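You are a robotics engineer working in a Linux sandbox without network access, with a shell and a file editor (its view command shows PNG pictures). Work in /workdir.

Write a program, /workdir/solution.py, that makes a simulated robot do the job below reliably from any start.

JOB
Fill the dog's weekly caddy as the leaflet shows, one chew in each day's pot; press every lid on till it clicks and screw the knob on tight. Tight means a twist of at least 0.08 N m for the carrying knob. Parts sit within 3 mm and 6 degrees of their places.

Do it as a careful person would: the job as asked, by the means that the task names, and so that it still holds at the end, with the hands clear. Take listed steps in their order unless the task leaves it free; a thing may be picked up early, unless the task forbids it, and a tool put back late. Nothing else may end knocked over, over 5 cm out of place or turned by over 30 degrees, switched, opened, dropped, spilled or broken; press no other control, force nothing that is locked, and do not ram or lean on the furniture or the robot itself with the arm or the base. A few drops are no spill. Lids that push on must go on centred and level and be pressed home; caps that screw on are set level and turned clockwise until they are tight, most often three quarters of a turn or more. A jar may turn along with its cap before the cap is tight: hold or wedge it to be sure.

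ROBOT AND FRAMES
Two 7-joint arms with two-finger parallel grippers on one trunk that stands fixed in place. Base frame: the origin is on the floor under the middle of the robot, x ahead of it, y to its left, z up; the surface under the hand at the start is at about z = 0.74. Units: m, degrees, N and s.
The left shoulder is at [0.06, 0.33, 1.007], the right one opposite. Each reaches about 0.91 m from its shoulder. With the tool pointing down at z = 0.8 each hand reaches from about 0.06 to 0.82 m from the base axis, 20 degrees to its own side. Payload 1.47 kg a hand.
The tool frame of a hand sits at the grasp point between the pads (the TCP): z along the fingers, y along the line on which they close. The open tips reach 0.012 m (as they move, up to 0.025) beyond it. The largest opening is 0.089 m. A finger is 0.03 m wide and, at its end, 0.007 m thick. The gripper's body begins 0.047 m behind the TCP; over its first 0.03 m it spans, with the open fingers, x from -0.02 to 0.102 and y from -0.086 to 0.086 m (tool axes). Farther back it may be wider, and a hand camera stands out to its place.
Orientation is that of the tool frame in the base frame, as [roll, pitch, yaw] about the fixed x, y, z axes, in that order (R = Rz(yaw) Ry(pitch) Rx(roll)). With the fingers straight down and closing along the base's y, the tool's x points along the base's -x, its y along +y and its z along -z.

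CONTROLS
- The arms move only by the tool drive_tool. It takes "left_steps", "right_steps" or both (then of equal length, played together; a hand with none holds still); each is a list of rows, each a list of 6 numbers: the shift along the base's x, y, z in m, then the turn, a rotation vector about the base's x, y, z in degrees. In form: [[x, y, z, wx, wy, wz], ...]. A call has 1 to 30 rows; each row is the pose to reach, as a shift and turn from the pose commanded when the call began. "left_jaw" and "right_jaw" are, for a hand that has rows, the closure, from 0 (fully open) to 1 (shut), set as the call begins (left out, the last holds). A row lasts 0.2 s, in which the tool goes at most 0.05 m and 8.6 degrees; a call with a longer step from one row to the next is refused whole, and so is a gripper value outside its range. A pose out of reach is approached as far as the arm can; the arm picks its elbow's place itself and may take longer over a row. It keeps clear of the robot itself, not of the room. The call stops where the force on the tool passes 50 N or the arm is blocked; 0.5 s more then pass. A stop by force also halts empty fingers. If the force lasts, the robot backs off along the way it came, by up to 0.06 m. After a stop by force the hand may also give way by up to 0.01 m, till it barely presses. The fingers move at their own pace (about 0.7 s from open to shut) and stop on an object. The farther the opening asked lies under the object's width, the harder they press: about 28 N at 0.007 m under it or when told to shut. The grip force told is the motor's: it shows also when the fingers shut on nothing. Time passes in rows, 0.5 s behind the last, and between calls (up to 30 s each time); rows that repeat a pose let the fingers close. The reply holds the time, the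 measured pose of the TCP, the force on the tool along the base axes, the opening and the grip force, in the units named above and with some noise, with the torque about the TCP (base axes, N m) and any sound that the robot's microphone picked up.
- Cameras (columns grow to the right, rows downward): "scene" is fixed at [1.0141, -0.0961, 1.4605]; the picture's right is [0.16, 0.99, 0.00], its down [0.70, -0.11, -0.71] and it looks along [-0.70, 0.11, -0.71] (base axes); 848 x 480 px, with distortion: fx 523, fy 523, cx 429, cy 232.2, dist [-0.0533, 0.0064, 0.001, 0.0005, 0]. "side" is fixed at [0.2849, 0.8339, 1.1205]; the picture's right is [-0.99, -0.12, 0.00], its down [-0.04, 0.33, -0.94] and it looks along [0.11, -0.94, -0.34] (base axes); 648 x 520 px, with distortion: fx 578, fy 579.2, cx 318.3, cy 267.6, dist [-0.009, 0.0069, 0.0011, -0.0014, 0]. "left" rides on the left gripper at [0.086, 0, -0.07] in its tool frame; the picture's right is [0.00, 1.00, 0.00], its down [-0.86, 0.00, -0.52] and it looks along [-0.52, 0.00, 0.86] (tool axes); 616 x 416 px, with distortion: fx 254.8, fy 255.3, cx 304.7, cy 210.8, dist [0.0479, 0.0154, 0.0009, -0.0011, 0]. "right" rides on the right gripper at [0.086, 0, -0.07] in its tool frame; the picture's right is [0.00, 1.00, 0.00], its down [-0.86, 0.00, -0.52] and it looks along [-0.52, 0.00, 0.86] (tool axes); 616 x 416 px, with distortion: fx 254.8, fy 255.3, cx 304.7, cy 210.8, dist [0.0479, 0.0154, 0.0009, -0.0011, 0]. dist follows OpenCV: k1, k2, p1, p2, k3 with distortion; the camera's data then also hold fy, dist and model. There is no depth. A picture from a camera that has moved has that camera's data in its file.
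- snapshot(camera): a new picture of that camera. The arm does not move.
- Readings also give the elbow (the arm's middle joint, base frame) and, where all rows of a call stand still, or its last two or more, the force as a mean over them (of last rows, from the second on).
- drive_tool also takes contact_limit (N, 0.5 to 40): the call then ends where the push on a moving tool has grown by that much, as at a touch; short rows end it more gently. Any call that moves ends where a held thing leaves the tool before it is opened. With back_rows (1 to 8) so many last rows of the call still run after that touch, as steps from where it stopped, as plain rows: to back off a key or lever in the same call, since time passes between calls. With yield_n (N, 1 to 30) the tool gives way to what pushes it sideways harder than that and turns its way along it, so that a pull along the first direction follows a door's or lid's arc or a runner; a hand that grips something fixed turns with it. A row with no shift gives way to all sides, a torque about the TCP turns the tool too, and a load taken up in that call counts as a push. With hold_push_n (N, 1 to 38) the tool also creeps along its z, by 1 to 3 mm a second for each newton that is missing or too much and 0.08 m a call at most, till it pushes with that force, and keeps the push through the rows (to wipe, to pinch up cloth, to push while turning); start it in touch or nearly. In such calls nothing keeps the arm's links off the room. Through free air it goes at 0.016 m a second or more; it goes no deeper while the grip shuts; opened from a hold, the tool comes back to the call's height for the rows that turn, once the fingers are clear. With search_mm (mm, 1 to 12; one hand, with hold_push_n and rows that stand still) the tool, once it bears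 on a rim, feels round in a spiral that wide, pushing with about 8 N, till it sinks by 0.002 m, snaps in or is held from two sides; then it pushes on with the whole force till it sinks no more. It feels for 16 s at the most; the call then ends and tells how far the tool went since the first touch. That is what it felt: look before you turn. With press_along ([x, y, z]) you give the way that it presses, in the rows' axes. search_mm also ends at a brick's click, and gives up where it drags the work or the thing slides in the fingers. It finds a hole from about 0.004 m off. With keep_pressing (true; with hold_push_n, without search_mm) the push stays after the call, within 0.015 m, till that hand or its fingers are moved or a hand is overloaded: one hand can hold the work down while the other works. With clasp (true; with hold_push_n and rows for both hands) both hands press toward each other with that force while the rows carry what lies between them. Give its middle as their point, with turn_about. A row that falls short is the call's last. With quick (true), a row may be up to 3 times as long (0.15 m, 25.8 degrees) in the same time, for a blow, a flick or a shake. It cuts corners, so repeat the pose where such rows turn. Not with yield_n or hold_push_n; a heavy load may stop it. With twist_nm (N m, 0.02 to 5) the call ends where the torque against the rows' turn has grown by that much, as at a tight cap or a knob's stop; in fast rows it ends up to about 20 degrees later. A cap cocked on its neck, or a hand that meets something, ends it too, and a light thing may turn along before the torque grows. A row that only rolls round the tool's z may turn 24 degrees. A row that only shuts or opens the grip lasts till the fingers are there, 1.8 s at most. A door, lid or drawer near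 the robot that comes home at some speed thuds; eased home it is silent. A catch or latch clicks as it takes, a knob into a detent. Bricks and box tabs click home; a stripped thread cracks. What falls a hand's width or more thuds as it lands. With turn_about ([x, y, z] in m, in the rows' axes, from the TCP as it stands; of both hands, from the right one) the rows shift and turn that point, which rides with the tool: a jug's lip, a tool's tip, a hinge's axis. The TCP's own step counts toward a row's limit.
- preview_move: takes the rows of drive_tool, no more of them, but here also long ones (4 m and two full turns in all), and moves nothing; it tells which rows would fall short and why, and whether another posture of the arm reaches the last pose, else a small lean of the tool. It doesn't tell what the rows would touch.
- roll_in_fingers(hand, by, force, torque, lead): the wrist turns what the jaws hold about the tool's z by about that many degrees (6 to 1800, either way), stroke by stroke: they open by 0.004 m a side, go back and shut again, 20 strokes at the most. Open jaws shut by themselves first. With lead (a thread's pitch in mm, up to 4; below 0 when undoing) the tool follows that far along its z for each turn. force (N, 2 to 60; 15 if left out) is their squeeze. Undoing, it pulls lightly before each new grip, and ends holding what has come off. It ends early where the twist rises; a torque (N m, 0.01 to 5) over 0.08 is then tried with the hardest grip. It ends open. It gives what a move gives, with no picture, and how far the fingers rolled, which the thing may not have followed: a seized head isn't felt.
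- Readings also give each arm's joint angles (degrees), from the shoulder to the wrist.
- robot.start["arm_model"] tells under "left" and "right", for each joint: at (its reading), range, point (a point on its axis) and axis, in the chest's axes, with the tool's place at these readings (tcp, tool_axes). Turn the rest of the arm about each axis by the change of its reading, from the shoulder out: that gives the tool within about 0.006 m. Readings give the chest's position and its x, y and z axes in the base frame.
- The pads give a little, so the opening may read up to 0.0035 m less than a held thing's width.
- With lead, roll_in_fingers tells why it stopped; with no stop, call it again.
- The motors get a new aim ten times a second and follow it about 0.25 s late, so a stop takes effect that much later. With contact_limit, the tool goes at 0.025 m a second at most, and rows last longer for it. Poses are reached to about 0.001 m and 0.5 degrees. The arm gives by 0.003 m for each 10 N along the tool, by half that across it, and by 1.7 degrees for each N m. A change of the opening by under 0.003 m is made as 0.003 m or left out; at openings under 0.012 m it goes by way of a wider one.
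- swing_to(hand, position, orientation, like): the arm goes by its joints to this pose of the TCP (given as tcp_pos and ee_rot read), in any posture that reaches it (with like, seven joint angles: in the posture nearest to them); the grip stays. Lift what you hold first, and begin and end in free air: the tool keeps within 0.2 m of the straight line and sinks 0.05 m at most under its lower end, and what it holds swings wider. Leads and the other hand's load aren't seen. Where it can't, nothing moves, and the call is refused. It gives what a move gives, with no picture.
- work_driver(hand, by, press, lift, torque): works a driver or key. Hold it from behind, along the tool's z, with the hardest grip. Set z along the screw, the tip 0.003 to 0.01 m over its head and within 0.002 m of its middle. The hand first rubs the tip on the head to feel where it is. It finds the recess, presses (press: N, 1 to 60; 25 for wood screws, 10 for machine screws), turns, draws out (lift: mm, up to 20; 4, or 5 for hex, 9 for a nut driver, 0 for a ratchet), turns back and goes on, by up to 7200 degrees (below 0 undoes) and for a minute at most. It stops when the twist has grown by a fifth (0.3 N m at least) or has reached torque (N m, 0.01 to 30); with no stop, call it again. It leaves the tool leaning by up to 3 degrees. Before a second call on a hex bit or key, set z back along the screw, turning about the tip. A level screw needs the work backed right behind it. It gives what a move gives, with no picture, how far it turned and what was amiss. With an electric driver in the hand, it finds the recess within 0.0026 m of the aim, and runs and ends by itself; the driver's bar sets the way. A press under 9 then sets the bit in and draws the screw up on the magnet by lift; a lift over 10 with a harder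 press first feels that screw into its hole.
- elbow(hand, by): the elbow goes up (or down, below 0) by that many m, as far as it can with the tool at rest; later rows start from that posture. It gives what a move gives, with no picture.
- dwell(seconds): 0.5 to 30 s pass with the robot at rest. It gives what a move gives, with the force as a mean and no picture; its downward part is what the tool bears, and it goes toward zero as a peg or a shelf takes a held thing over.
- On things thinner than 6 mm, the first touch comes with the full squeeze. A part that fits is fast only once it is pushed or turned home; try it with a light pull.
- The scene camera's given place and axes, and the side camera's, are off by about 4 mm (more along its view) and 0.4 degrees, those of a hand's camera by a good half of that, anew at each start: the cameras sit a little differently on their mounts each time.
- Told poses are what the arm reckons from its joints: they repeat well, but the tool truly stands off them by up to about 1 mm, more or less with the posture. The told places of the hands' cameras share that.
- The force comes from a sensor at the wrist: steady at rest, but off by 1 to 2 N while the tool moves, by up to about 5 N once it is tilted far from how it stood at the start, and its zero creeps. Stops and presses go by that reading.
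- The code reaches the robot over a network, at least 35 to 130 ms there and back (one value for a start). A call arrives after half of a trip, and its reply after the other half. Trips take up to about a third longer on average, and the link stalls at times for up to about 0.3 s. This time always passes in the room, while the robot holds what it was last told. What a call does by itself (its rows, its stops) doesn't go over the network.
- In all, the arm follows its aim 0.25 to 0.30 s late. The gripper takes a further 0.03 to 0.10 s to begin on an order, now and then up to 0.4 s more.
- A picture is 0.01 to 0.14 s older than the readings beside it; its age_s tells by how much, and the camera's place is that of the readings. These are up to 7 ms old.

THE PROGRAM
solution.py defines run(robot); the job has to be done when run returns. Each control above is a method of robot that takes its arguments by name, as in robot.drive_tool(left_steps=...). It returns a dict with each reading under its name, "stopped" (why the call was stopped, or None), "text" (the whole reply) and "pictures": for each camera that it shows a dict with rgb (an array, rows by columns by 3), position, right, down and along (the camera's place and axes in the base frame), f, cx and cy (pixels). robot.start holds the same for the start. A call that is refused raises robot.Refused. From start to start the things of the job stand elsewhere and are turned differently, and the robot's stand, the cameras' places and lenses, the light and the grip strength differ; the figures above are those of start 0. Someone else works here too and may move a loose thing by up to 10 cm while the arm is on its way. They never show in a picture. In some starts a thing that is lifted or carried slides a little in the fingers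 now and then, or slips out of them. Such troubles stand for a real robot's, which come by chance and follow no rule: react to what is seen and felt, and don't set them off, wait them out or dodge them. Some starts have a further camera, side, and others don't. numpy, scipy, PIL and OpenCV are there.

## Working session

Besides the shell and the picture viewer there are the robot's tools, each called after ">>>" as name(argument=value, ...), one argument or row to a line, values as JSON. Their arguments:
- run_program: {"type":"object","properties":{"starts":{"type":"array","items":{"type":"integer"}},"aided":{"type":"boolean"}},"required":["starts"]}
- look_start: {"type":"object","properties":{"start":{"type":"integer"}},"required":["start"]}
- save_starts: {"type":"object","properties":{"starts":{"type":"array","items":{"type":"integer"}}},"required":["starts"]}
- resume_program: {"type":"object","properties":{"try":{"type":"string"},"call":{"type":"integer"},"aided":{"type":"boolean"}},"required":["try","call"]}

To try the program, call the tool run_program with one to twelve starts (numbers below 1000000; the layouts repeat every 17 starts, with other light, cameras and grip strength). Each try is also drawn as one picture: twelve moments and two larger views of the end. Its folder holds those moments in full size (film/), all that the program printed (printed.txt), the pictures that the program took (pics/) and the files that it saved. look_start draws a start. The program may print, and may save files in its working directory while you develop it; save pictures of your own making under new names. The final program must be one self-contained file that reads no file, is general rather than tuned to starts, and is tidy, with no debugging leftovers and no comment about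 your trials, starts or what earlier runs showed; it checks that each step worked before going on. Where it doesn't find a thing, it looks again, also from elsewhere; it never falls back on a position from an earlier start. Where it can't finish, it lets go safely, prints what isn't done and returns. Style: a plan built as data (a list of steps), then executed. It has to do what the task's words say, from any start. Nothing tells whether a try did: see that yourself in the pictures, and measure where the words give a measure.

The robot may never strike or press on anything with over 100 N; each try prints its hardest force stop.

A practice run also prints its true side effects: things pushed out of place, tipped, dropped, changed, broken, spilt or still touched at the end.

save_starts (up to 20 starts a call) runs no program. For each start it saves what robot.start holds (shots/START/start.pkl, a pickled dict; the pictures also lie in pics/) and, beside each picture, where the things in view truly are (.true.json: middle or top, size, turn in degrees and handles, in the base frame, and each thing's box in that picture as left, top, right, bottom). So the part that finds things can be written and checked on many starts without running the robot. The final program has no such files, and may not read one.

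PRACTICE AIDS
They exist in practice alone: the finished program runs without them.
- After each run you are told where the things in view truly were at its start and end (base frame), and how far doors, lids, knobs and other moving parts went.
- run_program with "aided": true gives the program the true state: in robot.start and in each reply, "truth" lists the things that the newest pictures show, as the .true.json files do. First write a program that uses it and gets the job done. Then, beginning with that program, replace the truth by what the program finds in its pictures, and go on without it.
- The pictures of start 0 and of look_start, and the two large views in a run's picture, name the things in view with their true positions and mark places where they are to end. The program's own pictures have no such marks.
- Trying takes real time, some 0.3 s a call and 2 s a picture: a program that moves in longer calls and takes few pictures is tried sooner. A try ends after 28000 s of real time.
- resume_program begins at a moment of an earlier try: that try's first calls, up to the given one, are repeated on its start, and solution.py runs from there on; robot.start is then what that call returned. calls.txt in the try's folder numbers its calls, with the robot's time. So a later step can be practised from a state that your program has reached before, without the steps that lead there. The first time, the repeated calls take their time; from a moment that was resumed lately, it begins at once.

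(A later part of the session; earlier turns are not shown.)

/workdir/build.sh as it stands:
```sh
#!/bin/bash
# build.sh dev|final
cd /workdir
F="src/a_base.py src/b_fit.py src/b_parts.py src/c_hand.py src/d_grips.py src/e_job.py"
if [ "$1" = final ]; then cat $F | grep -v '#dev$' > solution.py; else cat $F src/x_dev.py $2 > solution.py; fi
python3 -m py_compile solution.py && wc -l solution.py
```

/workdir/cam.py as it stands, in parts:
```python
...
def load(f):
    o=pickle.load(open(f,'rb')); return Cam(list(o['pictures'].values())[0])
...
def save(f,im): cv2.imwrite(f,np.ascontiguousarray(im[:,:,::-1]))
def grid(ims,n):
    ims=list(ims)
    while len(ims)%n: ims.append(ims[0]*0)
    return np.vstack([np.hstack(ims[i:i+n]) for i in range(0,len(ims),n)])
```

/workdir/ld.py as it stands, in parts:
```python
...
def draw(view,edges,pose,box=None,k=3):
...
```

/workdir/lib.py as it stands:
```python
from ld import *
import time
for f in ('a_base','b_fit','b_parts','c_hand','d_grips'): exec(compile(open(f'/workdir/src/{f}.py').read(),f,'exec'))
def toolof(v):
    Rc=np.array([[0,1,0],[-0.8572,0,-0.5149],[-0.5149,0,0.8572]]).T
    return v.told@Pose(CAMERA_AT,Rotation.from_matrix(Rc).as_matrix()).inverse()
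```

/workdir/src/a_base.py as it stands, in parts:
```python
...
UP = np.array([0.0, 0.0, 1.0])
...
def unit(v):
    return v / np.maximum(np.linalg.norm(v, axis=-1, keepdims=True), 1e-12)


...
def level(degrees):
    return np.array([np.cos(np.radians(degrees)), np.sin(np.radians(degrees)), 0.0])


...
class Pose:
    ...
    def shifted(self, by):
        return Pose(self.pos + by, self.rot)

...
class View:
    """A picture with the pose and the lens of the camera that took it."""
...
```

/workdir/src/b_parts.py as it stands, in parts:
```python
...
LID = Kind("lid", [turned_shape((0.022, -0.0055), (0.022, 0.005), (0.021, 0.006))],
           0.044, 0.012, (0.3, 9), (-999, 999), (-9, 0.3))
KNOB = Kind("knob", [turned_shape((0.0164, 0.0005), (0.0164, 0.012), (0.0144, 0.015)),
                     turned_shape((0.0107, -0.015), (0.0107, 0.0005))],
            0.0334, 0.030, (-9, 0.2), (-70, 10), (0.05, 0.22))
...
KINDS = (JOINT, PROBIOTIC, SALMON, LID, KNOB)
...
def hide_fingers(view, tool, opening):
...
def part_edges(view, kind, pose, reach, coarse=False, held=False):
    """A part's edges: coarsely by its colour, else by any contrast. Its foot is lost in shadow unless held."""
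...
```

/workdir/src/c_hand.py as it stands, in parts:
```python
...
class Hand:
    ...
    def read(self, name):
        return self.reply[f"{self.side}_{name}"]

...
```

>>> run_program(
  starts=[0,2],
  aided=true,
)

```text
start 0: the program ran to its end; ended at 463 s after 291 calls; force stops 0; side effects: none; picture: runs/009_start0/film.png
truly, at the start (base frame, m): joint chew middle [0.369, -0.041, 0.76], turned -76.0 degrees; probiotic chew middle [0.355, 0.233, 0.76], turned 16.0 degrees; salmon chew middle [0.459, 0.323, 0.76], turned 117.0 degrees; joint chew middle [0.369, 0.194, 0.76], turned -116.0 degrees; probiotic chew middle [0.552, 0.197, 0.76], turned 98.0 degrees; joint chew middle [0.342, 0.332, 0.76], turned 69.0 degrees; salmon chew middle [0.28, -0.008, 0.749], turned 96.0 degrees; window lid middle [0.297, -0.267, 0.758], turned -113.0 degrees; window lid middle [0.48, -0.285, 0.758], turned 24.0 degrees; window lid middle [0.289, 0.048, 0.755], turned -92.0 degrees; window lid middle [0.366, -0.267, 0.758], turned -177.0 degrees; window lid middle [0.563, -0.188, 0.758], turned 177.0 degrees; window lid middle [0.446, -0.139, 0.758], turned 102.0 degrees; window lid middle [0.288, -0.099, 0.755], turned -133.0 degrees; carrying knob middle [0.522, 0.253, 0.767], turned 82.0 degrees; weekly chew caddy middle [0.495, 0.03, 0.783], turned -90.0 degrees
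truly, at the end (base frame, m): joint chew middle [0.433, 0.03, 0.778], turned -92.0 degrees; probiotic chew middle [0.551, 0.004, 0.778], turned 5.0 degrees; salmon chew middle [0.511, 0.094, 0.778], turned 79.0 degrees; joint chew middle [0.552, 0.057, 0.778], turned -106.0 degrees; probiotic chew middle [0.458, 0.08, 0.778], turned 94.0 degrees; joint chew middle [0.511, -0.029, 0.778], turned 81.0 degrees; salmon chew middle [0.456, -0.019, 0.778], turned 89.0 degrees; window lid middle [0.455, -0.018, 0.792], turned -88.0 degrees; window lid middle [0.553, 0.003, 0.791], turned 39.0 degrees; window lid middle [0.432, 0.032, 0.791], turned 178.0 degrees; window lid middle [0.509, -0.031, 0.791], turned -164.0 degrees; window lid middle [0.511, 0.093, 0.792], turned -127.0 degrees; window lid middle [0.456, 0.082, 0.791], turned 121.0 degrees; window lid middle [0.554, 0.058, 0.791], turned 176.0 degrees; carrying knob middle [0.496, 0.031, 0.825], turned -1.0 degrees

start 2: the program ran to its end; ended at 626 s after 377 calls; force stops 0; side effects: none; picture: runs/009_start2/film.png
truly, at the start (base frame, m): joint chew middle [0.363, 0.135, 0.76], turned 66.0 degrees; probiotic chew middle [0.306, 0.049, 0.76], turned -70.0 degrees; salmon chew middle [0.308, -0.006, 0.76], turned 28.0 degrees; joint chew middle [0.324, 0.166, 0.76], turned 158.0 degrees; probiotic chew middle [0.395, 0.238, 0.76], turned 143.0 degrees; joint chew middle [0.486, 0.252, 0.76], turned 21.0 degrees; salmon chew middle [0.442, 0.112, 0.76], turned -35.0 degrees; window lid middle [0.462, -0.336, 0.758], turned -144.0 degrees; window lid middle [0.397, -0.262, 0.758], turned -115.0 degrees; window lid middle [0.607, -0.244, 0.758], turned -76.0 degrees;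 window lid middle [0.534, -0.328, 0.758], turned 19.0 degrees; window lid middle [0.288, -0.218, 0.755], turned 86.0 degrees; window lid middle [0.333, -0.097, 0.758], turned -83.0 degrees; window lid middle [0.553, 0.192, 0.758], turned 111.0 degrees; carrying knob middle [0.36, 0.401, 0.756], turned 170.0 degrees; weekly chew caddy middle [0.495, -0.02, 0.783], turned -90.0 degrees
truly, at the end (base frame, m): joint chew middle [0.43, -0.022, 0.778], turned 54.0 degrees; probiotic chew middle [0.454, 0.03, 0.778], turned -30.0 degrees; salmon chew middle [0.459, -0.07, 0.778], turned 116.0 degrees; joint chew middle [0.509, -0.082, 0.778], turned 163.0 degrees; probiotic chew middle [0.554, -0.048, 0.778], turned 160.0 degrees; joint chew middle [0.554, 0.004, 0.778], turned -49.0 degrees; salmon chew middle [0.509, 0.042, 0.778], turned -2.0 degrees; window lid middle [0.51, -0.083, 0.792], turned -114.0 degrees; window lid middle [0.554, 0.007, 0.792], turned -90.0 degrees; window lid middle [0.511, 0.042, 0.792], turned -57.0 degrees; window lid middle [0.553, -0.049, 0.791], turned 37.0 degrees; window lid middle [0.288, -0.218, 0.755], turned 86.0 degrees; window lid middle [0.457, 0.03, 0.791], turned -91.0 degrees; window lid middle [0.432, -0.02, 0.791], turned 83.0 degrees; carrying knob middle [0.496, -0.021, 0.824], turned 94.0 degrees
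Not done: the lid for Sun (the right hand fell short by 0.057 m)
```

```bash
cd /workdir; cut -c1-260 runs/009_start0/log.txt
```

```text
[12 19s p5] calibrated left <[493.8, 29.3, 740.0] ax[0.0, 0.0] h-0.0> <[0.0, -0.2, -1.1] ax[-0.1, 0.1] h0.1> 0.9972
[23 35s p10] calibrated right <[495.1, 29.7, 740.0] ax[0.0, 0.0] h-0.2> <[-0.5, 2.2, -0.1] ax[0.1, 0.3] h0.0> 1
[23 35s p10] stock [[probi [551.9, 197.3]] [probi [354.0, 233.4]] [joint [367.9, 193.4]] [lid [289.8, 47.5]] [knob [520.0, 251.3]] [salmo [458.0, 321.3]] [joint [340.0, 331.4]] [salmo [279.5, -8.1]] [joint [368.9, -41.8]] [lid [446.5, -142.1]] [lid [564.4, -19
[23 35s p10] STEP the joint chew for Mon
[25 38s p11] above joint chew <[369.3, -41.0, 760.0] ax[0.0, 0.0] h12.9> 0.9048 [err [0.3, 0.0, -0.0] tilt 0 yaw -76]
[27 41s p12] hover joint chew <[369.0, -41.1, 759.3] ax[0.0, 0.0] h14.1> 0.9524 [err [0.0, -0.1, -0.7] tilt 0 yaw -76]
[27 41s p12] grip right True 0.04774 <[369.0, -41.1, 785.8] ax[0.0, 0.0] h104.1> <[431.1, 30.0, 819.7] ax[0.0, 0.0] h89.8> 241.1 225.7
[30 46s p12] closed 0.0168 20.9 [-0.1 0.1 0] <[0.4, -0.0, 26.4] ax[0.4, 0.0] h90.0>
[33 48s p13] held <[-2.8, -0.2, 29.3] ax[9.1, 0.0] h90.0> 0.9259 prior <[0.4, -0.0, 26.4] ax[0.4, 0.0] h90.0> true [[0.6, 0.1, 25.5] tilt 0 yaw -90] 0.0168
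[33 48s p13] refit <[495.0, 29.6, 740.3] ax[0.0, 0.0] h-0.2> 181 0.9891
[35 51s p13] release [0.4, 0.6, -0.1] [0 0.2 -0.2] None
[39 55s p14] RESULT Mon [1.3, -0.5, 0.0] -3.355 0.625 true [[1.0, -2.0, 778.0] tilt 0 yaw -91 [[[0.495 0.03 0.783] -90]]]
[39 55s p14] STEP the joint chew for Thu
[42 61s p15] above joint chew <[367.8, 193.4, 755.5] ax[7.5, 3.2] h-25.8> 1 [err [-1.2, -0.6, -4.5] tilt 0 yaw -116]
[44 65s p16] hover joint chew <[367.9, 193.0, 759.7] ax[0.0, 0.0] h-24.6> 0.7857 [err [-1.1, -1.0, -0.3] tilt 0 yaw -116]
[46 69s p17] hover joint chew <[368.0, 194.2, 758.7] ax[-2.2, -13.1] h-24.3> 0.9524 [err [-1.0, 0.2, -1.3] tilt 0 yaw -116]
[48 71s p18] hover joint chew <[367.9, 193.2, 759.1] ax[0.0, 0.0] h-25.6> 0.7857 [err [-1.1, -0.8, -0.9] tilt 0 yaw -116]
[48 71s p18] grip left True 2.913 <[367.9, 193.2, 785.6] ax[0.0, 0.0] h-115.6> <[551.5, 57.0, 819.7] ax[0.0, 0.0] h-90.0> 88.38 119
[51 77s p18] closed 0.0168 21.2 [-0.1 0.2 0] <[-0.7, 0.0, 26.9] ax[-0.0, -0.0] h-90.0>
[54 80s p19] held <[-4.4, 0.4, 29.7] ax[5.9, -0.0] h-90.0> 0.8065 prior <[-0.7, 0.0, 26.9] ax[-0.0, -0.0] h-90.0> true [[-2.0, -0.5, 25.9] tilt 0 yaw -90] 0.0168
[54 80s p19] refit <[493.6, 29.3, 740.2] ax[0.0, 0.0] h-0.0> 208 1
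[56 83s p19] release [-0.5, 0.1, 0.4] [0 0 -0.1] None
[60 87s p20] RESULT Thu [-1.1, -1.8, 0.0] -15.64 0.9677 true [[-0.7, -1.8, 778.0] tilt 0 yaw -105 [[[0.495 0.03 0.783] -90]]]
[60 87s p20] STEP the joint chew for Sat
[62 89s p21] above joint chew <[340.7, 331.1, 759.7] ax[0.0, 0.0] h-21.4> 0.8214 [err [-1.3, -0.9, -0.3] tilt 0 yaw 69]
[64 91s p22] hover joint chew <[340.8, 331.2, 758.9] ax[0.0, 0.0] h-21.5> 0.8214 [err [-1.2, -0.8, -1.1] tilt 0 yaw 69]
[64 91s p22] grip left True 0.183 <[340.8, 331.2, 785.4] ax[0.0, 0.0] h-111.5> <[508.0, -33.1, 819.7] ax[0.0, 0.0] h-90.0> 68.27 129
[67 96s p22] closed 0.0168 21.1 [0 -0.1 0.1] <[-1.0, -0.0, 26.1] ax[0.3, 0.0] h-90.0>
[70 100s p23] held <[-5.2, 0.3, 29.6] ax[7.2, 0.0] h-90.0> 0.9355 prior <[-1.0, -0.0, 26.1] ax[0.3, 0.0] h-90.0> true [[-2.2, -0.3, 24.1] tilt 0 yaw 90] 0.0168
[70 100s p23] refit <[493.9, 29.8, 739.0] ax[0.0, 0.0] h0.0> 142 0.9861
[72 104s p23] release [0.6, -0.0, 0.5] [0 0 0] None
[76 108s p24] RESULT Sat [0.8, 0.6, 0.0] -7.684 0.6452 true [[1.8, 1.4, 778.0] tilt 0 yaw 81 [[[0.495 0.03 0.783] -90]]]
[76 108s p24] STEP the probiotic chew for Tue
[78 110s p25] above probiotic chew <[550.9, 195.9, 760.0] ax[0.0, 0.0] h8.7> 0.95 [err [-1.1, -1.1, 0.0] tilt 0 yaw 98]
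[80 112s p26] hover probiotic chew <[550.9, 196.0, 759.4] ax[0.0, 0.0] h7.8> 0.95 [err [-1.1, -1.0, -0.6] tilt 0 yaw 98]
[80 112s p26] grip left True 0.02951 <[550.9, 196.0, 785.9] ax[0.0, 0.0] h-82.2> <[453.9, 79.4, 819.7] ax[0.0, 0.0] h-90.0> 113.1 122.4
[83 116s p26] closed 0.0168 20.7 [0.4 -0.1 0.3] <[0.1, -0.0, 27.0] ax[-0.3, -0.0] h-90.0>
[86 120s p27] held <[2.8, 0.3, 24.5] ax[-1.7, -0.0] h-90.0> 0.8 prior <[0.1, -0.0, 27.0] ax[-0.3, -0.0] h-90.0> true [[-1.0, -0.3, 25.8] tilt 1 yaw 90] 0.0168
[86 120s p27] refit <[493.8, 29.2, 739.6] ax[0.0, 0.0] h-0.1> 185 1
[88 123s p27] release [-0.2, -0.5, -0.3] [0.3 -0.1 0.2] None
[92 127s p28] RESULT Tue [2.0, 1.0, 0.0] -2.935 0.6129 true [[1.9, -2.0, 778.0] tilt 0 yaw 95 [[[0.495 0.03 0.783] -90]]]
[92 127s p28] STEP the probiotic chew for Fri
[94 129s p29] above probiotic chew <[353.8, 231.9, 760.0] ax[0.0, 0.0] h15.9> 1 [err [-1.2, -1.1, -0.0] tilt 0 yaw 16]
[96 131s p30] hover probiotic chew <[353.8, 232.0, 759.2] ax[0.0, 0.0] h15.6> 0.9583 [err [-1.2, -1.0, -0.8] tilt 0 yaw 16]
[96 131s p30] grip left True 0.001688 <[353.8, 232.0, 785.7] ax[0.0, 0.0] h-74.4> <[551.4, 1.5, 819.7] ax[0.0, 0.0] h-90.0> 124 123.7
[99 136s p30] closed 0.0168 21.4 [0.1 0.1 0.2] <[0.1, -0.0, 26.0] ax[-0.1, 0.0] h-90.0>
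[102 140s p31] held <[3.4, 0.9, 22.9] ax[-1.6, 0.0] h-90.0> 0.7097 prior <[0.1, -0.0, 26.0] ax[-0.1, 0.0] h-90.0> true [[-0.3, 0.1, 24.1] tilt 1 yaw 0] 0.0168
[102 140s p31] refit <[493.4, 29.4, 739.5] ax[0.0, 0.0] h-0.0> 155 1
[104 143s p31] release [-0.1, -0.2, -0.2] [0.2 -0.1 0.3] None
[108 147s p32] RESULT Fri [-1.4, 0.6, 0.0] 5.046 0.6875 true [[-2.7, 1.8, 778.0] tilt 0 yaw 5 [[[0.495 0.03 0.783] -90]]]
[108 147s p32] STEP the salmon chew for Wed
[110 149s p33] above salmon chew <[457.7, 321.8, 760.1] ax[0.0, 0.0] h28.0> 1 [err [-1.3, -1.2, 0.1] tilt 0 yaw 117]
[112 152s p34] hover salmon chew <[457.8, 322.1, 759.0] ax[0.0, 0.0] h27.8> 1 [err [-1.2, -0.9, -1.0] tilt 0 yaw 117]
[112 152s p34] grip left True 0.003309 <[457.8, 322.1, 785.5] ax[0.0, 0.0] h-62.2> <[508.1, 91.7, 819.7] ax[0.0, 0.0] h-90.0> 119 118
[115 156s p34] closed 0.0171 20.9 [0.1 0 0.2] <[-0.1, 0.0, 27.4] ax[0.0, 0.0] h-90.0>
[118 160s p35] held <[1.3, 0.6, 26.8] ax[-0.6, 0.0] h-90.0> 0.7353 prior <[-0.1, 0.0, 27.4] ax[0.0, 0.0] h-90.0> true [[0.1, -0.4, 25.2] tilt 1 yaw 89] 0.0171
[118 160s p35] refit <[493.6, 29.4, 739.5] ax[0.0, 0.0] h-0.0> 165 1
[120 163s p35] release [0.0, 0.1, 0.4] [0.1 0.1 0.1] None
[124 167s p36] RESULT Wed [1.1, -0.5, 0.0] -8.164 0.6774 true [[0.8, 0.6, 778.0] tilt 0 yaw 79 [[[0.495 0.03 0.783] -90]]]
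[124 167s p36] STEP the salmon chew for Sun
[126 170s p37] above salmon chew <[278.9, -8.5, 747.8] ax[0.0, 0.0] h6.2> 0.8929 [err [-1.1, -0.5, -1.2] tilt 0 yaw 96]
[129 177s p38] hover salmon chew <[279.0, -8.5, 747.0] ax[0.0, 0.0] h6.4> 0.8333 [err [-1.0, -0.5, -2.0] tilt 0 yaw 96]
[129 177s p38] grip left True 5.097 <[273.4, -9.2, 775.3] ax[11.9, 1.3] h6.4> <[448.7, -20.7, 819.2] ax[12.0, -0.0] h-0.0> 244.3 222
[132 182s p38] closed 0.0168 21.1 [0.5 0.4 0.3] <[-0.9, -0.0, 28.4] ax[12.2, 0.0] h-0.0>
[135 185s p39] held <[-1.7, 1.0, 28.8] ax[13.4, 0.0] h-0.0> 0.9118 prior <[-0.9, -0.0, 28.4] ax[12.2, 0.0] h-0.0> true [[0.9, 0.3, 26.8] tilt 0 yaw 90] 0.0168
[135 185s p39] refit <[493.9, 29.0, 739.8] ax[0.0, 0.0] h-0.0> 204 1
[137 188s p39] release [-0.9, -0.1, -0.8] [0.6 0.7 0.1] stopped in row 6 (left hand): the force on the tool changed by as much as was asked; the commanded pose now lies on the row's line, as far along as the tool got
[141 192s p40] RESULT Sun [1.4, -0.7, 0.0] 1.044 0.9375 true [[0.9, -1.0, 778.0] tilt 0 yaw 90 []]
[141 192s p40] STEP the lid for Mon
[143 197s p41] above lid <[287.7, 47.8, 756.2] ax[-28.1, -0.6] h-0.3> 1 [err [-1.3, -0.2, 1.2] tilt 28 yaw -92]
[146 204s p42] hover lid <[287.9, 47.7, 754.9] ax[-27.1, -0.7] h-0.4> 1 [err [-1.1, -0.3, -0.1] tilt 28 yaw -92]
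[146 204s p42] grip left True 1.269 <[278.9, 47.5, 772.6] ax[27.1, 0.7] h-0.4> <[429.8, 29.4, 811.1] ax[0.0, 0.0] h-90.0> 232.1 129.1
[149 209s p42] closed 0.0444 27.4 [1 1 0.6] <[0.4, 0.0, 19.5] ax[0.0, 0.0] h0.2>
[152 214s p43] held <[3.2, 0.6, 19.1] ax[-1.2, 0.0] h0.2> 0.9417 prior <[0.4, 0.0, 19.5] ax[0.0, 0.0] h0.2> true [[1.6, 0.0, 18.9] tilt 2 yaw 179] 0.0444
[152 214s p43] refit <[494.1, 29.3, 739.3] ax[0.0, 0.0] h-0.1> 161 1
[154 217s p43] touch [0.0, -0.7, 2.0] [0.2 -0.5 1.5] []
[155 220s p43] NOTE drive_tool None snap
[155 220s p43] press [0.3, -2.6, -8.7] [-6.4 2.8 17.9] [snap]
[160 225s p44] RESULT Mon [snap] true [[0.0, 2.0, 791.0] tilt 0 yaw 179 [[[0.495 0.031 0.783] -90]]]
[160 225s p44] STEP the lid for Tue
[163 230s p45] above lid <[446.3, -139.1, 759.4] ax[0.0, 0.0] h0.0> 1 [err [0.3, -0.1, 1.4] tilt 0 yaw 102]
[165 235s p46] hover lid <[446.4, -139.2, 758.4] ax[0.0, 0.0] h0.0> 0.9773 [err [0.4, -0.2, 0.4] tilt 0 yaw 102]
[165 235s p46] grip right True 0.4111 <[446.4, -139.2, 778.3] ax[0.0, 0.0] h15.0> <[455.4, 79.9, 811.1] ax[0.0, 0.0] h38.4> 168.7 172.3
[168 240s p46] closed 0.0444 27.4 [0 0.7 -0.2] <[-0.8, -0.0, 19.8] ax[-0.1, 0.0] h15.1>
[171 243s p47] held <[0.1, 0.4, 19.4] ax[0.6, 0.0] h15.1> 0.9262 prior <[-0.8, -0.0, 19.8] ax[-0.1, 0.0] h15.1> true [[-0.6, 0.1, 20.3] tilt 0 yaw 124] 0.0444
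[171 243s p47] refit <[494.6, 30.9, 740.3] ax[0.0, 0.0] h-0.6> 157 0.9874
[173 246s p47] touch [0.6, 0.4, 1.8] [0.2 0 0.5] []
[174 249s p47] NOTE drive_tool None snap
[174 249s p47] press [2.7, 1.9, -6.0] [-2.5 -4.7 17.3] [snap]
[179 254s p48] RESULT Tue [snap] true [[-0.1, 2.0, 791.0] tilt 0 yaw 121 []]
[179 254s p48] STEP the lid for Wed
[181 257s p49] above lid <[563.3, -188.5, 759.9] ax[0.0, 0.0] h0.0> 1 [err [0.3, -0.5, 1.9] tilt 0 yaw 177]
[183 259s p50] hover lid <[563.2, -188.5, 757.8] ax[0.0, 0.0] h0.0> 0.9545 [err [0.2, -0.5, -0.2] tilt 0 yaw 177]
[183 259s p50] grip right True 0.6335 <[563.2, -188.5, 777.7] ax[0.0, 0.0] h120.0> <[509.6, 92.1, 811.1] ax[0.0, 0.0] h166.9> 284.3 303.8
[186 264s p50] closed 0.0444 27.2 [0.1 0.6 0] <[-0.2, -0.0, 20.4] ax[0.5, 0.0] h120.0>
[189 268s p51] held <[1.2, -0.9, 19.9] ax[1.1, 0.0] h120.0> 0.9431 prior <[-0.2, -0.0, 20.4] ax[0.5, 0.0] h120.0> true [[1.0, -0.4, 20.3] tilt 1 yaw -136] 0.0444
[189 268s p51] refit <[494.7, 30.8, 739.9] ax[0.0, 0.0] h-0.7> 280 0.9032
[191 271s p51] touch [-0.4, -0.1, 7.1] [-0.3 0.1 -0.3] []
[192 274s p51] press [1.2, 0.0, 0.5] [-5.2 -7.4 17.7] []
[197 279s p52] RESULT Wed [] true [[-0.2, 1.6, 792.0] tilt 0 yaw -127 [[[0.495 0.031 0.783] -90]]]
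[197 279s p52] STEP the lid for Thu
[199 282s p53] above lid <[287.7, -99.5, 756.1] ax[-27.0, -0.3] h-0.2> 1 [err [-0.3, -0.5, 1.1] tilt 26 yaw -133]
[202 288s p54] hover lid <[287.9, -99.5, 755.5] ax[-25.8, -0.4] h-0.2> 0.9917 [err [-0.1, -0.5, 0.5] tilt 26 yaw -133]
[202 288s p54] grip right True 1.044 <[279.3, -99.7, 773.4] ax[25.8, 0.4] h-16.8> <[552.9, 57.3, 811.1] ax[0.0, 0.0] h-64.5> 118.5 77.36
[205 294s p54] closed 0.0441 27.7 [0 1 -0.3] <[-0.1, -0.0, 20.0] ax[-0.2, -0.0] h-15.3>
[208 298s p55] held <[1.6, 0.3, 20.1] ax[0.1, -0.0] h-15.3> 0.877 prior <[-0.1, -0.0, 20.0] ax[-0.2, -0.0] h-15.3> true [[-0.2, -0.4, 20.1] tilt 1 yaw 176] 0.0441
[208 298s p55] refit <[494.7, 30.7, 739.7] ax[0.0, 0.0] h-0.6> 231 0.9957
[210 300s p55] touch [0.7, -0.0, 6.6] [0 0.3 -0.4] []
[211 303s p55] NOTE drive_tool None snap
[211 303s p55] press [0.7, -0.7, -0.5] [-6.8 -5.7 17.6] [snap]
[216 308s p56] RESULT Thu [snap] true [[0.3, 1.2, 791.0] tilt 0 yaw 176 [[[0.495 0.031 0.783] -90]]]
[216 308s p56] STEP the lid for Fri
[219 315s p57] above lid <[480.1, -285.4, 759.0] ax[0.0, 0.0] h0.0> 1 [err [0.1, -0.4, 1.0] tilt 0 yaw 24]
[221 318s p58] hover lid <[480.1, -285.4, 757.7] ax[0.0, 0.0] h0.0> 0.8864 [err [0.1, -0.4, -0.3] tilt 0 yaw 24]
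[221 318s p58] grip right True 0.4265 <[480.1, -285.4, 777.6] ax[0.0, 0.0] h45.0> <[552.7, 1.8, 811.1] ax[0.0, 0.0] h64.1> 218.9 210.1
[224 323s p58] closed 0.0444 27.7 [0.1 0.6 -0.1] <[-0.2, 0.0, 20.3] ax[0.3, -0.0] h45.1>
[227 327s p59] held <[0.9, 0.1, 20.3] ax[0.7, -0.0] h45.1> 0.9426 prior <[-0.2, 0.0, 20.3] ax[0.3, -0.0] h45.1> true [[0.9, 0.2, 20.0] tilt 0 yaw 42] 0.0444
[227 327s p59] refit <[495.1, 31.1, 739.1] ax[0.0, 0.0] h-0.4> 356 0.8184
[229 330s p59] touch [-0.0, 0.2, 1.3] [0.4 1.1 0.4] []
[230 333s p59] NOTE drive_tool None snap
[230 333s p59] press [1.1, 2.2, -5.4] [-4.8 -0.9 17.3] [snap]
[235 338s p60] RESULT Fri [snap] true [[0.3, 0.8, 791.0] tilt 0 yaw 40 [[[0.495 0.031 0.783] -90]]]
[235 338s p60] STEP the lid for Sat
[237 340s p61] above lid <[366.1, -267.4, 759.5] ax[0.0, 0.0] h0.0> 1 [err [0.1, -0.4, 1.5] tilt 0 yaw -177]
[239 345s p62] hover lid <[366.3, -267.4, 758.1] ax[0.0, 0.0] h0.0> 1 [err [0.3, -0.4, 0.1] tilt 0 yaw -177]
[239 345s p62] grip right True 0.4279 <[366.3, -267.4, 778.1] ax[0.0, 0.0] h-0.0> <[509.1, -32.7, 811.1] ax[0.0, 0.0] h12.7> 168.5 159.2
[242 350s p62] closed 0.0441 21.8 [0.1 0.8 -0.2] <[-0.2, -0.0, 20.9] ax[0.0, -0.0] h0.0>
[245 354s p63] held <[0.2, 0.4, 21.0] ax[0.7, -0.0] h0.0> 0.8952 prior <[-0.2, -0.0, 20.9] ax[0.0, -0.0] h0.0> true [[-0.8, 0.1, 20.6] tilt 0 yaw -164] 0.0441
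[245 354s p63] refit <[495.3, 30.8, 739.2] ax[0.0, 0.0] h-0.5> 400 0.8772
[247 358s p63] touch [0.4, 0.4, 1.5] [-0.1 0.8 0.3] []
[248 360s p63] NOTE drive_tool stopped in row 9 (right hand): the force on the tool changed by as much as was asked; the commanded pose now lies on the row's line, as far along as the tool got snap
[248 360s p63] press [0.8, 0.1, -0.3] [-0.1 1 -0.2] [snap]
[253 365s p64] RESULT Sat [snap] true [[-0.2, 1.4, 791.0] tilt 0 yaw -164 [[[0.495 0.031 0.783] -91]]]
[253 365s p64] STEP the lid for Sun
[255 369s p65] above lid <[297.2, -267.9, 758.8] ax[0.0, 0.0] h0.0> 1 [err [0.2, -0.9, 0.8] tilt 0 yaw -113]
[257 371s p66] hover lid <[297.0, -267.8, 757.4] ax[0.0, 0.0] h0.0> 1 [err [-0.0, -0.8, -0.6] tilt 0 yaw -113]
[257 371s p66] grip right True 0.4073 <[297.0, -267.8, 777.3] ax[0.0, 0.0] h120.0> <[455.0, -20.2, 811.1] ax[0.0, 0.0] h141.2> 285.3 283.1
[260 376s p66] closed 0.0444 27.1 [0 0.7 -0.2] <[-0.0, 0.0, 20.5] ax[-0.0, 0.0] h119.9>
[263 380s p67] held <[0.4, -0.6, 20.5] ax[1.1, 0.0] h119.9> 0.9187 prior <[-0.0, 0.0, 20.5] ax[-0.0, 0.0] h119.9> true [[-0.2, 0.2, 19.8] tilt 1 yaw -91] 0.0444
[263 380s p67] refit <[494.8, 30.5, 739.2] ax[0.0, 0.0] h-0.7> 383 0.8492
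[265 383s p67] touch [0.6, -0.0, 3.9] [0.1 0.6 0.5] []
[266 386s p67] press [1.6, -0.6, -6.1] [-4.9 -4.6 17.2] []
[271 391s p68] RESULT Sun [] true [[-0.1, 2.0, 792.0] tilt 0 yaw -89 [[[0.495 0.031 0.783] -91]]]
[271 391s p68] STEP the knob
[274 396s p69] above knob <[521.0, 252.1, 767.0] ax[0.0, 0.0] h0.0> 0.8305 [err [-1.0, -0.9, 0.0] tilt 0 yaw 82]
[276 398s p70] hover knob <[521.0, 252.2, 766.4] ax[0.0, 0.0] h0.0> 0.7556 [err [-1.0, -0.8, -0.6] tilt 0 yaw 82]
[276 398s p70] grip left True 0.02084 <[521.0, 252.2, 792.3] ax[0.0, 0.0] h-120.0> <[493.8, 29.3, 852.4] ax[0.0, 0.0] h-150.0> 69.59 64.7
[279 403s p70] closed 0.0336 21.9 [-0.5 0.3 2.9] <[-0.4, -0.0, 26.3] ax[0.1, 0.0] h-119.7>
[282 406s p71] held <[-0.9, 0.1, 27.4] ax[-4.7, 0.0] h-119.6> 0.9016 prior <[-0.4, -0.0, 26.3] ax[0.1, 0.0] h-119.7> true [[-2.0, 0.1, 25.9] tilt 1 yaw 52] 0.0336
[282 406s p71] refit <[494.1, 30.5, 739.7] ax[0.0, 0.0] h-0.6> 404 0.912
[284 410s p71] touch [-0.2, 0.2, -1.2] [1 0.4 -3.1] [snap]
[285 437s p71] rolled [0.2, 1.9, 5.1] <[491.5, 30.7, 858.5] ax[5.2, 1.8] h-150.0> 360 None [-0.02 0.06 0.01] 0.0501
[287 457s p71] NOTE roll_in_fingers the grip shut on nothing None
[287 457s p71] rolled [-0.4, -2.5, 11.5] <[490.9, 26.3, 864.9] ax[4.5, 3.3] h-30.2> 60 the grip shut on nothing [0 0.05 0.02] 0
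[290 460s p72] RESULT [snap] true [[1.0, 1.0, 825.0] tilt 0 yaw -1 [[[0.496 0.031 0.783] -91]]]
```

```bash
cd /workdir && grep -E "RESULT|SETBACK|NOTE|held|rolled|touch|release" runs/009_start2/log.txt | cut -c1-230
```

```text
[34 54s p13] held <[-2.6, -1.1, 30.3] ax[5.5, 0.0] h-90.0> 1 prior <[1.0, -0.0, 26.8] ax[-0.2, 0.0] h-90.0> true [[0.8, -0.5, 25.3] tilt 1 yaw 90] 0.0168
[36 57s p13] release [-0.0, -0.6, 0.3] [0 0.2 -0.1] None
[40 61s p14] RESULT Mon [-0.5, 1.3, 0.0] -10.99 0.4667 true [[2.0, -1.0, 778.0] tilt 0 yaw 51 [[[0.495 -0.02 0.783] -90]]]
[50 75s p17] held <[-4.1, -0.3, 30.1] ax[6.4, 0.0] h-90.0> 1 prior <[0.9, -0.0, 26.1] ax[-0.0, 0.0] h-90.0> true [[-0.1, -0.3, 25.2] tilt 0 yaw 0] 0.0168
[52 78s p17] release [-0.5, 0.2, 0.2] [-0.1 0 0.1] None
[56 82s p18] RESULT Thu [0.1, -0.9, 0.0] 13.96 0.2812 true [[0.3, -1.8, 778.0] tilt 0 yaw -49 [[[0.495 -0.02 0.783] -90]]]
[66 96s p21] held <[-3.8, -0.5, 30.6] ax[4.7, -0.0] h-90.0> 0.9643 prior <[0.3, 0.0, 27.2] ax[0.2, -0.0] h-90.0> true [[0.4, 0.1, 25.8] tilt 0 yaw -180] 0.0168
[68 99s p21] release [-0.4, 0.4, -0.2] [-0.1 -0.1 0.2] None
[72 104s p22] RESULT Sat [0.1, 1.6, 0.0] 16.9 0.3871 true [[-3.2, 1.4, 778.0] tilt 0 yaw 165 [[[0.495 -0.02 0.783] -90]]]
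[82 117s p25] held <[-2.6, -0.3, 29.5] ax[5.4, -0.0] h180.0> 0.88 prior <[-0.4, -0.0, 26.3] ax[0.0, -0.0] h180.0> true [[0.7, 0.5, 25.6] tilt 0 yaw 0] 0.0168
[84 120s p25] release [-0.1, -0.5, 4.1] [-0.5 0 0] stopped in row 5 (left hand): the force on the tool changed by as much as was asked; the commanded pose now lies on the row's line, as far along as the tool got
[84 120s p25] SETBACK the probiotic chew for Tue the probiotic chew did not go into the pot
[99 142s p28] held <[4.3, -0.9, 22.9] ax[-1.7, -0.0] h-90.0> 0.7917 prior <[-0.3, -0.0, 26.8] ax[-0.1, -0.0] h-90.0> true [[-1.3, -0.1, 26.3] tilt 1 yaw 0] 0.0168
[101 145s p28] release [-0.3, -0.4, 6.3] [0 -0.2 -0.1] stopped in row 5 (left hand): the force on the tool changed by as much as was asked; the commanded pose now lies on the row's line, as far along as the tool got
[101 145s p28] SETBACK the probiotic chew for Tue the probiotic chew did not go into the pot
[116 166s p31] held <[2.7, -0.4, 25.0] ax[-1.0, 0.0] h-90.0> 0.8077 prior <[0.4, -0.0, 26.4] ax[0.0, 0.0] h-90.0> true [[0.7, -0.6, 26.1] tilt 0 yaw 0] 0.0168
[118 169s p31] release [0.2, 0.5, -0.4] [-0.1 0.2 0.1] None
[122 173s p32] RESULT Tue [-0.1, 1.7, 0.0] 14.53 0.2903 true [[-4.1, 1.0, 778.0] tilt 0 yaw -27 [[[0.495 -0.02 0.783] -90]]]
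[132 186s p35] held <[2.5, -0.2, 24.7] ax[-1.1, -0.0] h-90.0> 0.5556 prior <[0.1, 0.0, 26.6] ax[0.1, -0.0] h-90.0> true [[0.8, -0.1, 25.6] tilt 0 yaw -180] 0.0172
[134 189s p35] release [0.6, 0.4, -0.3] [-0.2 0.2 0.2] None
[138 194s p36] RESULT Fri [0.9, 0.7, 0.0] -20.06 0.7667 true [[0.3, 1.8, 778.0] tilt 0 yaw 160 [[[0.495 -0.02 0.783] -90]]]
[148 206s p39] held <[1.7, -0.7, 26.1] ax[-0.5, 0.0] h-90.0> 0.75 prior <[-0.4, 0.0, 26.3] ax[0.1, 0.0] h-90.0> true [[0.2, 0.2, 25.7] tilt 0 yaw 0] 0.0168
[150 209s p39] release [-0.1, 0.4, 0.4] [-0.1 0.1 0.4] None
[154 213s p40] RESULT Wed [-1.3, 0.3, 0.0] -1.29 0.6129 true [[-1.2, 1.6, 778.0] tilt 0 yaw -3 [[[0.495 -0.02 0.783] -90]]]
[164 227s p43] held <[-2.8, -0.4, 29.4] ax[2.3, 0.0] h180.0> 0.9259 prior <[-0.5, -0.0, 26.7] ax[-0.2, 0.0] h180.0> true [[-0.3, 0.5, 25.9] tilt 0 yaw 90] 0.0168
[166 230s p43] release [0.3, 0.3, -0.1] [-0.3 0.3 0.5] None
[170 234s p44] RESULT Sun [1.7, 1.7, 0.0] -1.151 0.3548 true [[2.9, 1.0, 778.0] tilt 0 yaw 118 [[[0.495 -0.02 0.783] -90]]]
[180 248s p47] held <[0.3, -0.9, 19.8] ax[0.0, -0.0] h-60.1> 0.9068 prior <[-0.4, 0.0, 20.1] ax[-0.4, -0.0] h-60.1> true [[-0.7, 0.0, 20.0] tilt 1 yaw 81] 0.0436
[182 252s p47] touch [0.2, -0.6, 1.6] [-0.2 -0.1 1] []
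[183 254s p47] NOTE drive_tool stopped in row 11 (left hand): the force on the tool changed by as much as was asked; the commanded pose now lies on the row's line, as far along as the tool got snap
[188 260s p48] RESULT Mon [snap] true [[0.0, 2.0, 791.0] tilt 0 yaw 82 [[[0.495 -0.019 0.783] -91]]]
[199 278s p51] held <[0.3, 0.8, 19.7] ax[1.1, 0.0] h45.1> 0.8852 prior <[0.0, 0.0, 19.4] ax[0.2, 0.0] h45.1> true [[-0.1, -0.5, 17.3] tilt 0 yaw -90] 0.0444
[201 282s p51] touch [0.7, 0.6, 0.9] [0.2 -0.4 0.7] []
[202 285s p51] NOTE drive_tool None snap
[207 290s p52] RESULT Tue [snap] true [[-0.1, 1.0, 791.0] tilt 0 yaw -91 []]
[217 305s p55] held <[0.6, -0.3, 21.3] ax[0.1, -0.0] h150.0> 0.9496 prior <[0.6, 0.0, 20.7] ax[0.0, -0.0] h150.0> true [[-0.1, 1.4, 19.3] tilt 0 yaw -59] 0.044
[219 308s p55] touch [0.8, -0.0, 5.8] [0 -0.5 -0.2] []
[225 317s p56] RESULT Wed [] true [[-0.2, 0.6, 792.0] tilt 0 yaw -57 [[[0.494 -0.019 0.783] -91]]]
[235 331s p59] held <[1.5, -0.0, 19.8] ax[0.4, -0.0] h89.6> 0.8824 prior <[0.6, 0.0, 20.3] ax[-0.3, -0.0] h89.6> true [[1.8, 0.1, 17.7] tilt 0 yaw -89] 0.044
[237 334s p59] touch [-0.4, 0.3, 6.8] [-0.6 -0.6 -0.1] []
[243 343s p60] RESULT Thu [] true [[0.3, 0.2, 792.0] tilt 0 yaw -90 [[[0.495 -0.019 0.783] -91]]]
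[253 358s p63] held <[0.3, -0.3, 20.4] ax[0.8, 0.0] h45.1> 0.9667 prior <[-0.4, -0.0, 20.5] ax[0.0, 0.0] h45.1> true [[0.8, -0.8, 18.4] tilt 1 yaw 37] 0.0436
[255 361s p63] touch [-0.2, 0.6, 1.7] [0 1.2 0.8] []
[256 364s p63] NOTE drive_tool stopped in row 12 (right hand): the force on the tool changed by as much as was asked; the commanded pose now lies on the row's line, as far along as the tool got snap
[261 370s p64] RESULT Fri [snap] true [[-0.7, -2.2, 791.0] tilt 0 yaw 36 [[[0.496 -0.021 0.783] -92]]]
[271 386s p67] held <[1.4, 0.1, 19.8] ax[0.5, -0.0] h-15.1> 0.9083 prior <[0.6, 0.0, 19.8] ax[-0.1, -0.0] h-15.1> true [[0.0, -0.9, 18.0] tilt 1 yaw -116] 0.0444
[273 390s p67] touch [0.8, 0.6, 1.6] [0 -0.4 0.4] []
[279 399s p68] RESULT Sat [] true [[-2.2, -1.6, 792.0] tilt 0 yaw -117 [[[0.495 -0.021 0.783] -92]]]
[283 408s p69] SETBACK the lid for Sun the right hand fell short by 0.058 m
[290 419s p71] SETBACK the lid for Sun the right hand fell short by 0.050 m
[297 430s p73] SETBACK the lid for Sun the right hand fell short by 0.049 m
[304 441s p75] SETBACK the lid for Sun the right hand fell short by 0.050 m
[311 453s p77] SETBACK the lid for Sun the right hand fell short by 0.049 m
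[315 461s p78] SETBACK the lid for Sun the right hand fell short by 0.056 m
[319 469s p79] SETBACK the lid for Sun the right hand fell short by 0.058 m
[324 478s p80] SETBACK the lid for Sun the right hand fell short by 0.057 m
[337 502s p83] NOTE drive_tool stopped in row 7 (left hand): the held thing left the tool; the commanded pose is now the measured one None
[337 502s p83] SETBACK the knob the left hand was stopped in row 7 (left hand): the held thing left the tool; the commanded pose is now the measured one
[355 533s p87] SETBACK the knob the knob has to be taken up afresh
[368 554s p90] held <[-0.8, -0.5, 27.6] ax[-5.1, 0.0] h-119.7> 0.9661 prior <[0.4, -0.0, 26.2] ax[0.0, 0.0] h-119.8> true [[0.0, 0.6, 26.7] tilt 1 yaw -17] 0.0332
[370 557s p90] touch [0.6, 0.6, -1.2] [1 -0.5 0.6] [snap]
[371 587s p90] rolled [-0.1, 2.5, 1.0] <[492.4, -20.0, 855.3] ax[4.2, 2.7] h-150.5> 360 None [0.08 0.11 0.02] 0.0492
[373 619s p90] NOTE roll_in_fingers the grip shut on nothing None
[373 619s p90] rolled [-0.1, 1.1, 10.0] <[492.4, -21.4, 864.3] ax[4.6, 2.0] h-168.8> 227 the grip shut on nothing [0.09 0.11 0.02] 0
[376 622s p91] RESULT [snap] true [[1.0, -1.0, 824.0] tilt 0 yaw 94 [[[0.496 -0.021 0.783] -91]]]
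```

```bash
cd /workdir
ls runs/009_start0/pics | head -8; cat > rp.py <<'EOF'
from lib import *
import re,json,ast
def metas(run):
    out={}
    with open(f'/workdir/runs/{run}/meta.pkl','rb') as f:
        while True:
            try: m=pickle.load(f); out[m['n']]=m
            except EOFError: return out
def ppose(t):
    m=re.match(r'<(\[.*?\]) ax(\[.*?\]) h([-\d.]+)>',t); p=np.array(ast.literal_eval(m[1]))/1000; a=np.sin(np.radians(ast.literal_eval(m[2])))
    return p,a,float(m[3])
def poses(line,down=False):
    out=[]
    for t in re.findall(r'<.*?>',line):
        p,a,h=ppose(t); z=np.r_[a,np.sqrt(1-a@a)*(-1 if down else 1)]
        x=level(h); x[2]=-(x@z)/z[2]; x=unit(x); out.append(Pose(p,np.c_[x,np.cross(z,x),z]))
    return out
class Run:
    def __init__(s,run):
        s.run=run; s.m=metas(run); s.log=open(f'/workdir/runs/{run}/log.txt').read().splitlines()
        s.files=sorted(f for f in glob.glob(f'/workdir/runs/{run}/pics/*.png') if not f.split('/')[-1].startswith('000_'))
        s.cal={}
        for l in s.log:
            if ' calibrated ' in l: s.cal[l.split()[4]]=poses(l)
        try: s.cal=pickle.load(open(f'/workdir/runs/{run}/cal.pkl','rb')); s.cal={k:[Pose(*p) for p in v] for k,v in s.cal.items()}
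        except FileNotFoundError: pass
    def lines(s,key):
        for l in s.log:
            if f'] {key}' in l: yield int(re.match(r'\[\d+ \d+s p(\d+)',l)[1]),l
    def view(s,n):
        f=s.files[n-1]; m=s.m[n]; side=m['side']; j=json.load(open(f[:-4]+'.json')); j['rgb']=cv2.imread(f)[:,:,::-1].copy()
        v=View(j,s.cal[side][1]); st=m['state']
        v.tool=Pose(np.array(st[side+'_tcp_pos']),Rotation.from_euler('xyz',st[side+'_ee_rot'],degrees=True).as_matrix()); v.opening=st[side+'_grip_width']
        hide_fingers(v,v.tool,v.opening); v.caddy=s.cal[side][0]; v.side=side; v.truth=m['truth']
        return v
    def kind(s,n):
        k=[l for p,l in s.lines('STEP') if p<n][-1]
        return [x for x in KINDS if x.name in k][0]
EOF
cat > t6.py <<'EOF'
from rp import *
crops=[]
for run in ('009_start0','009_start2'):
    r=Run(run)
    for n,l in r.lines('held'):
        v=r.view(n); k=r.kind(n); fit,prior=poses(l,True)[:2]
        p=v.tool@prior
        if k.is_chew: p=p.shifted(0.0008*UP)
        e=part_edges(v,k,p,3,held=True)
        v.rgb=np.clip(255*(v.rgb/255)**0.6*1.2,0,255)
        crops.append((k,draw(v,[e],p,330,3 if k is LID else 4 if k is KNOB else 5)))
sel=[c for k,c in crops if k.is_chew][:12]+[c for k,c in crops if k is LID][2:6]+[c for k,c in crops if k is KNOB]
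save('v/a.png',grid(sel,6))
EOF
python3 t6.py; ls runs/009_start0/pics | wc -l
```

```text
000_left.json
000_left.png
000_right.json
000_right.png
000_scene.json
000_scene.png
000_side.json
000_side.png
152
```

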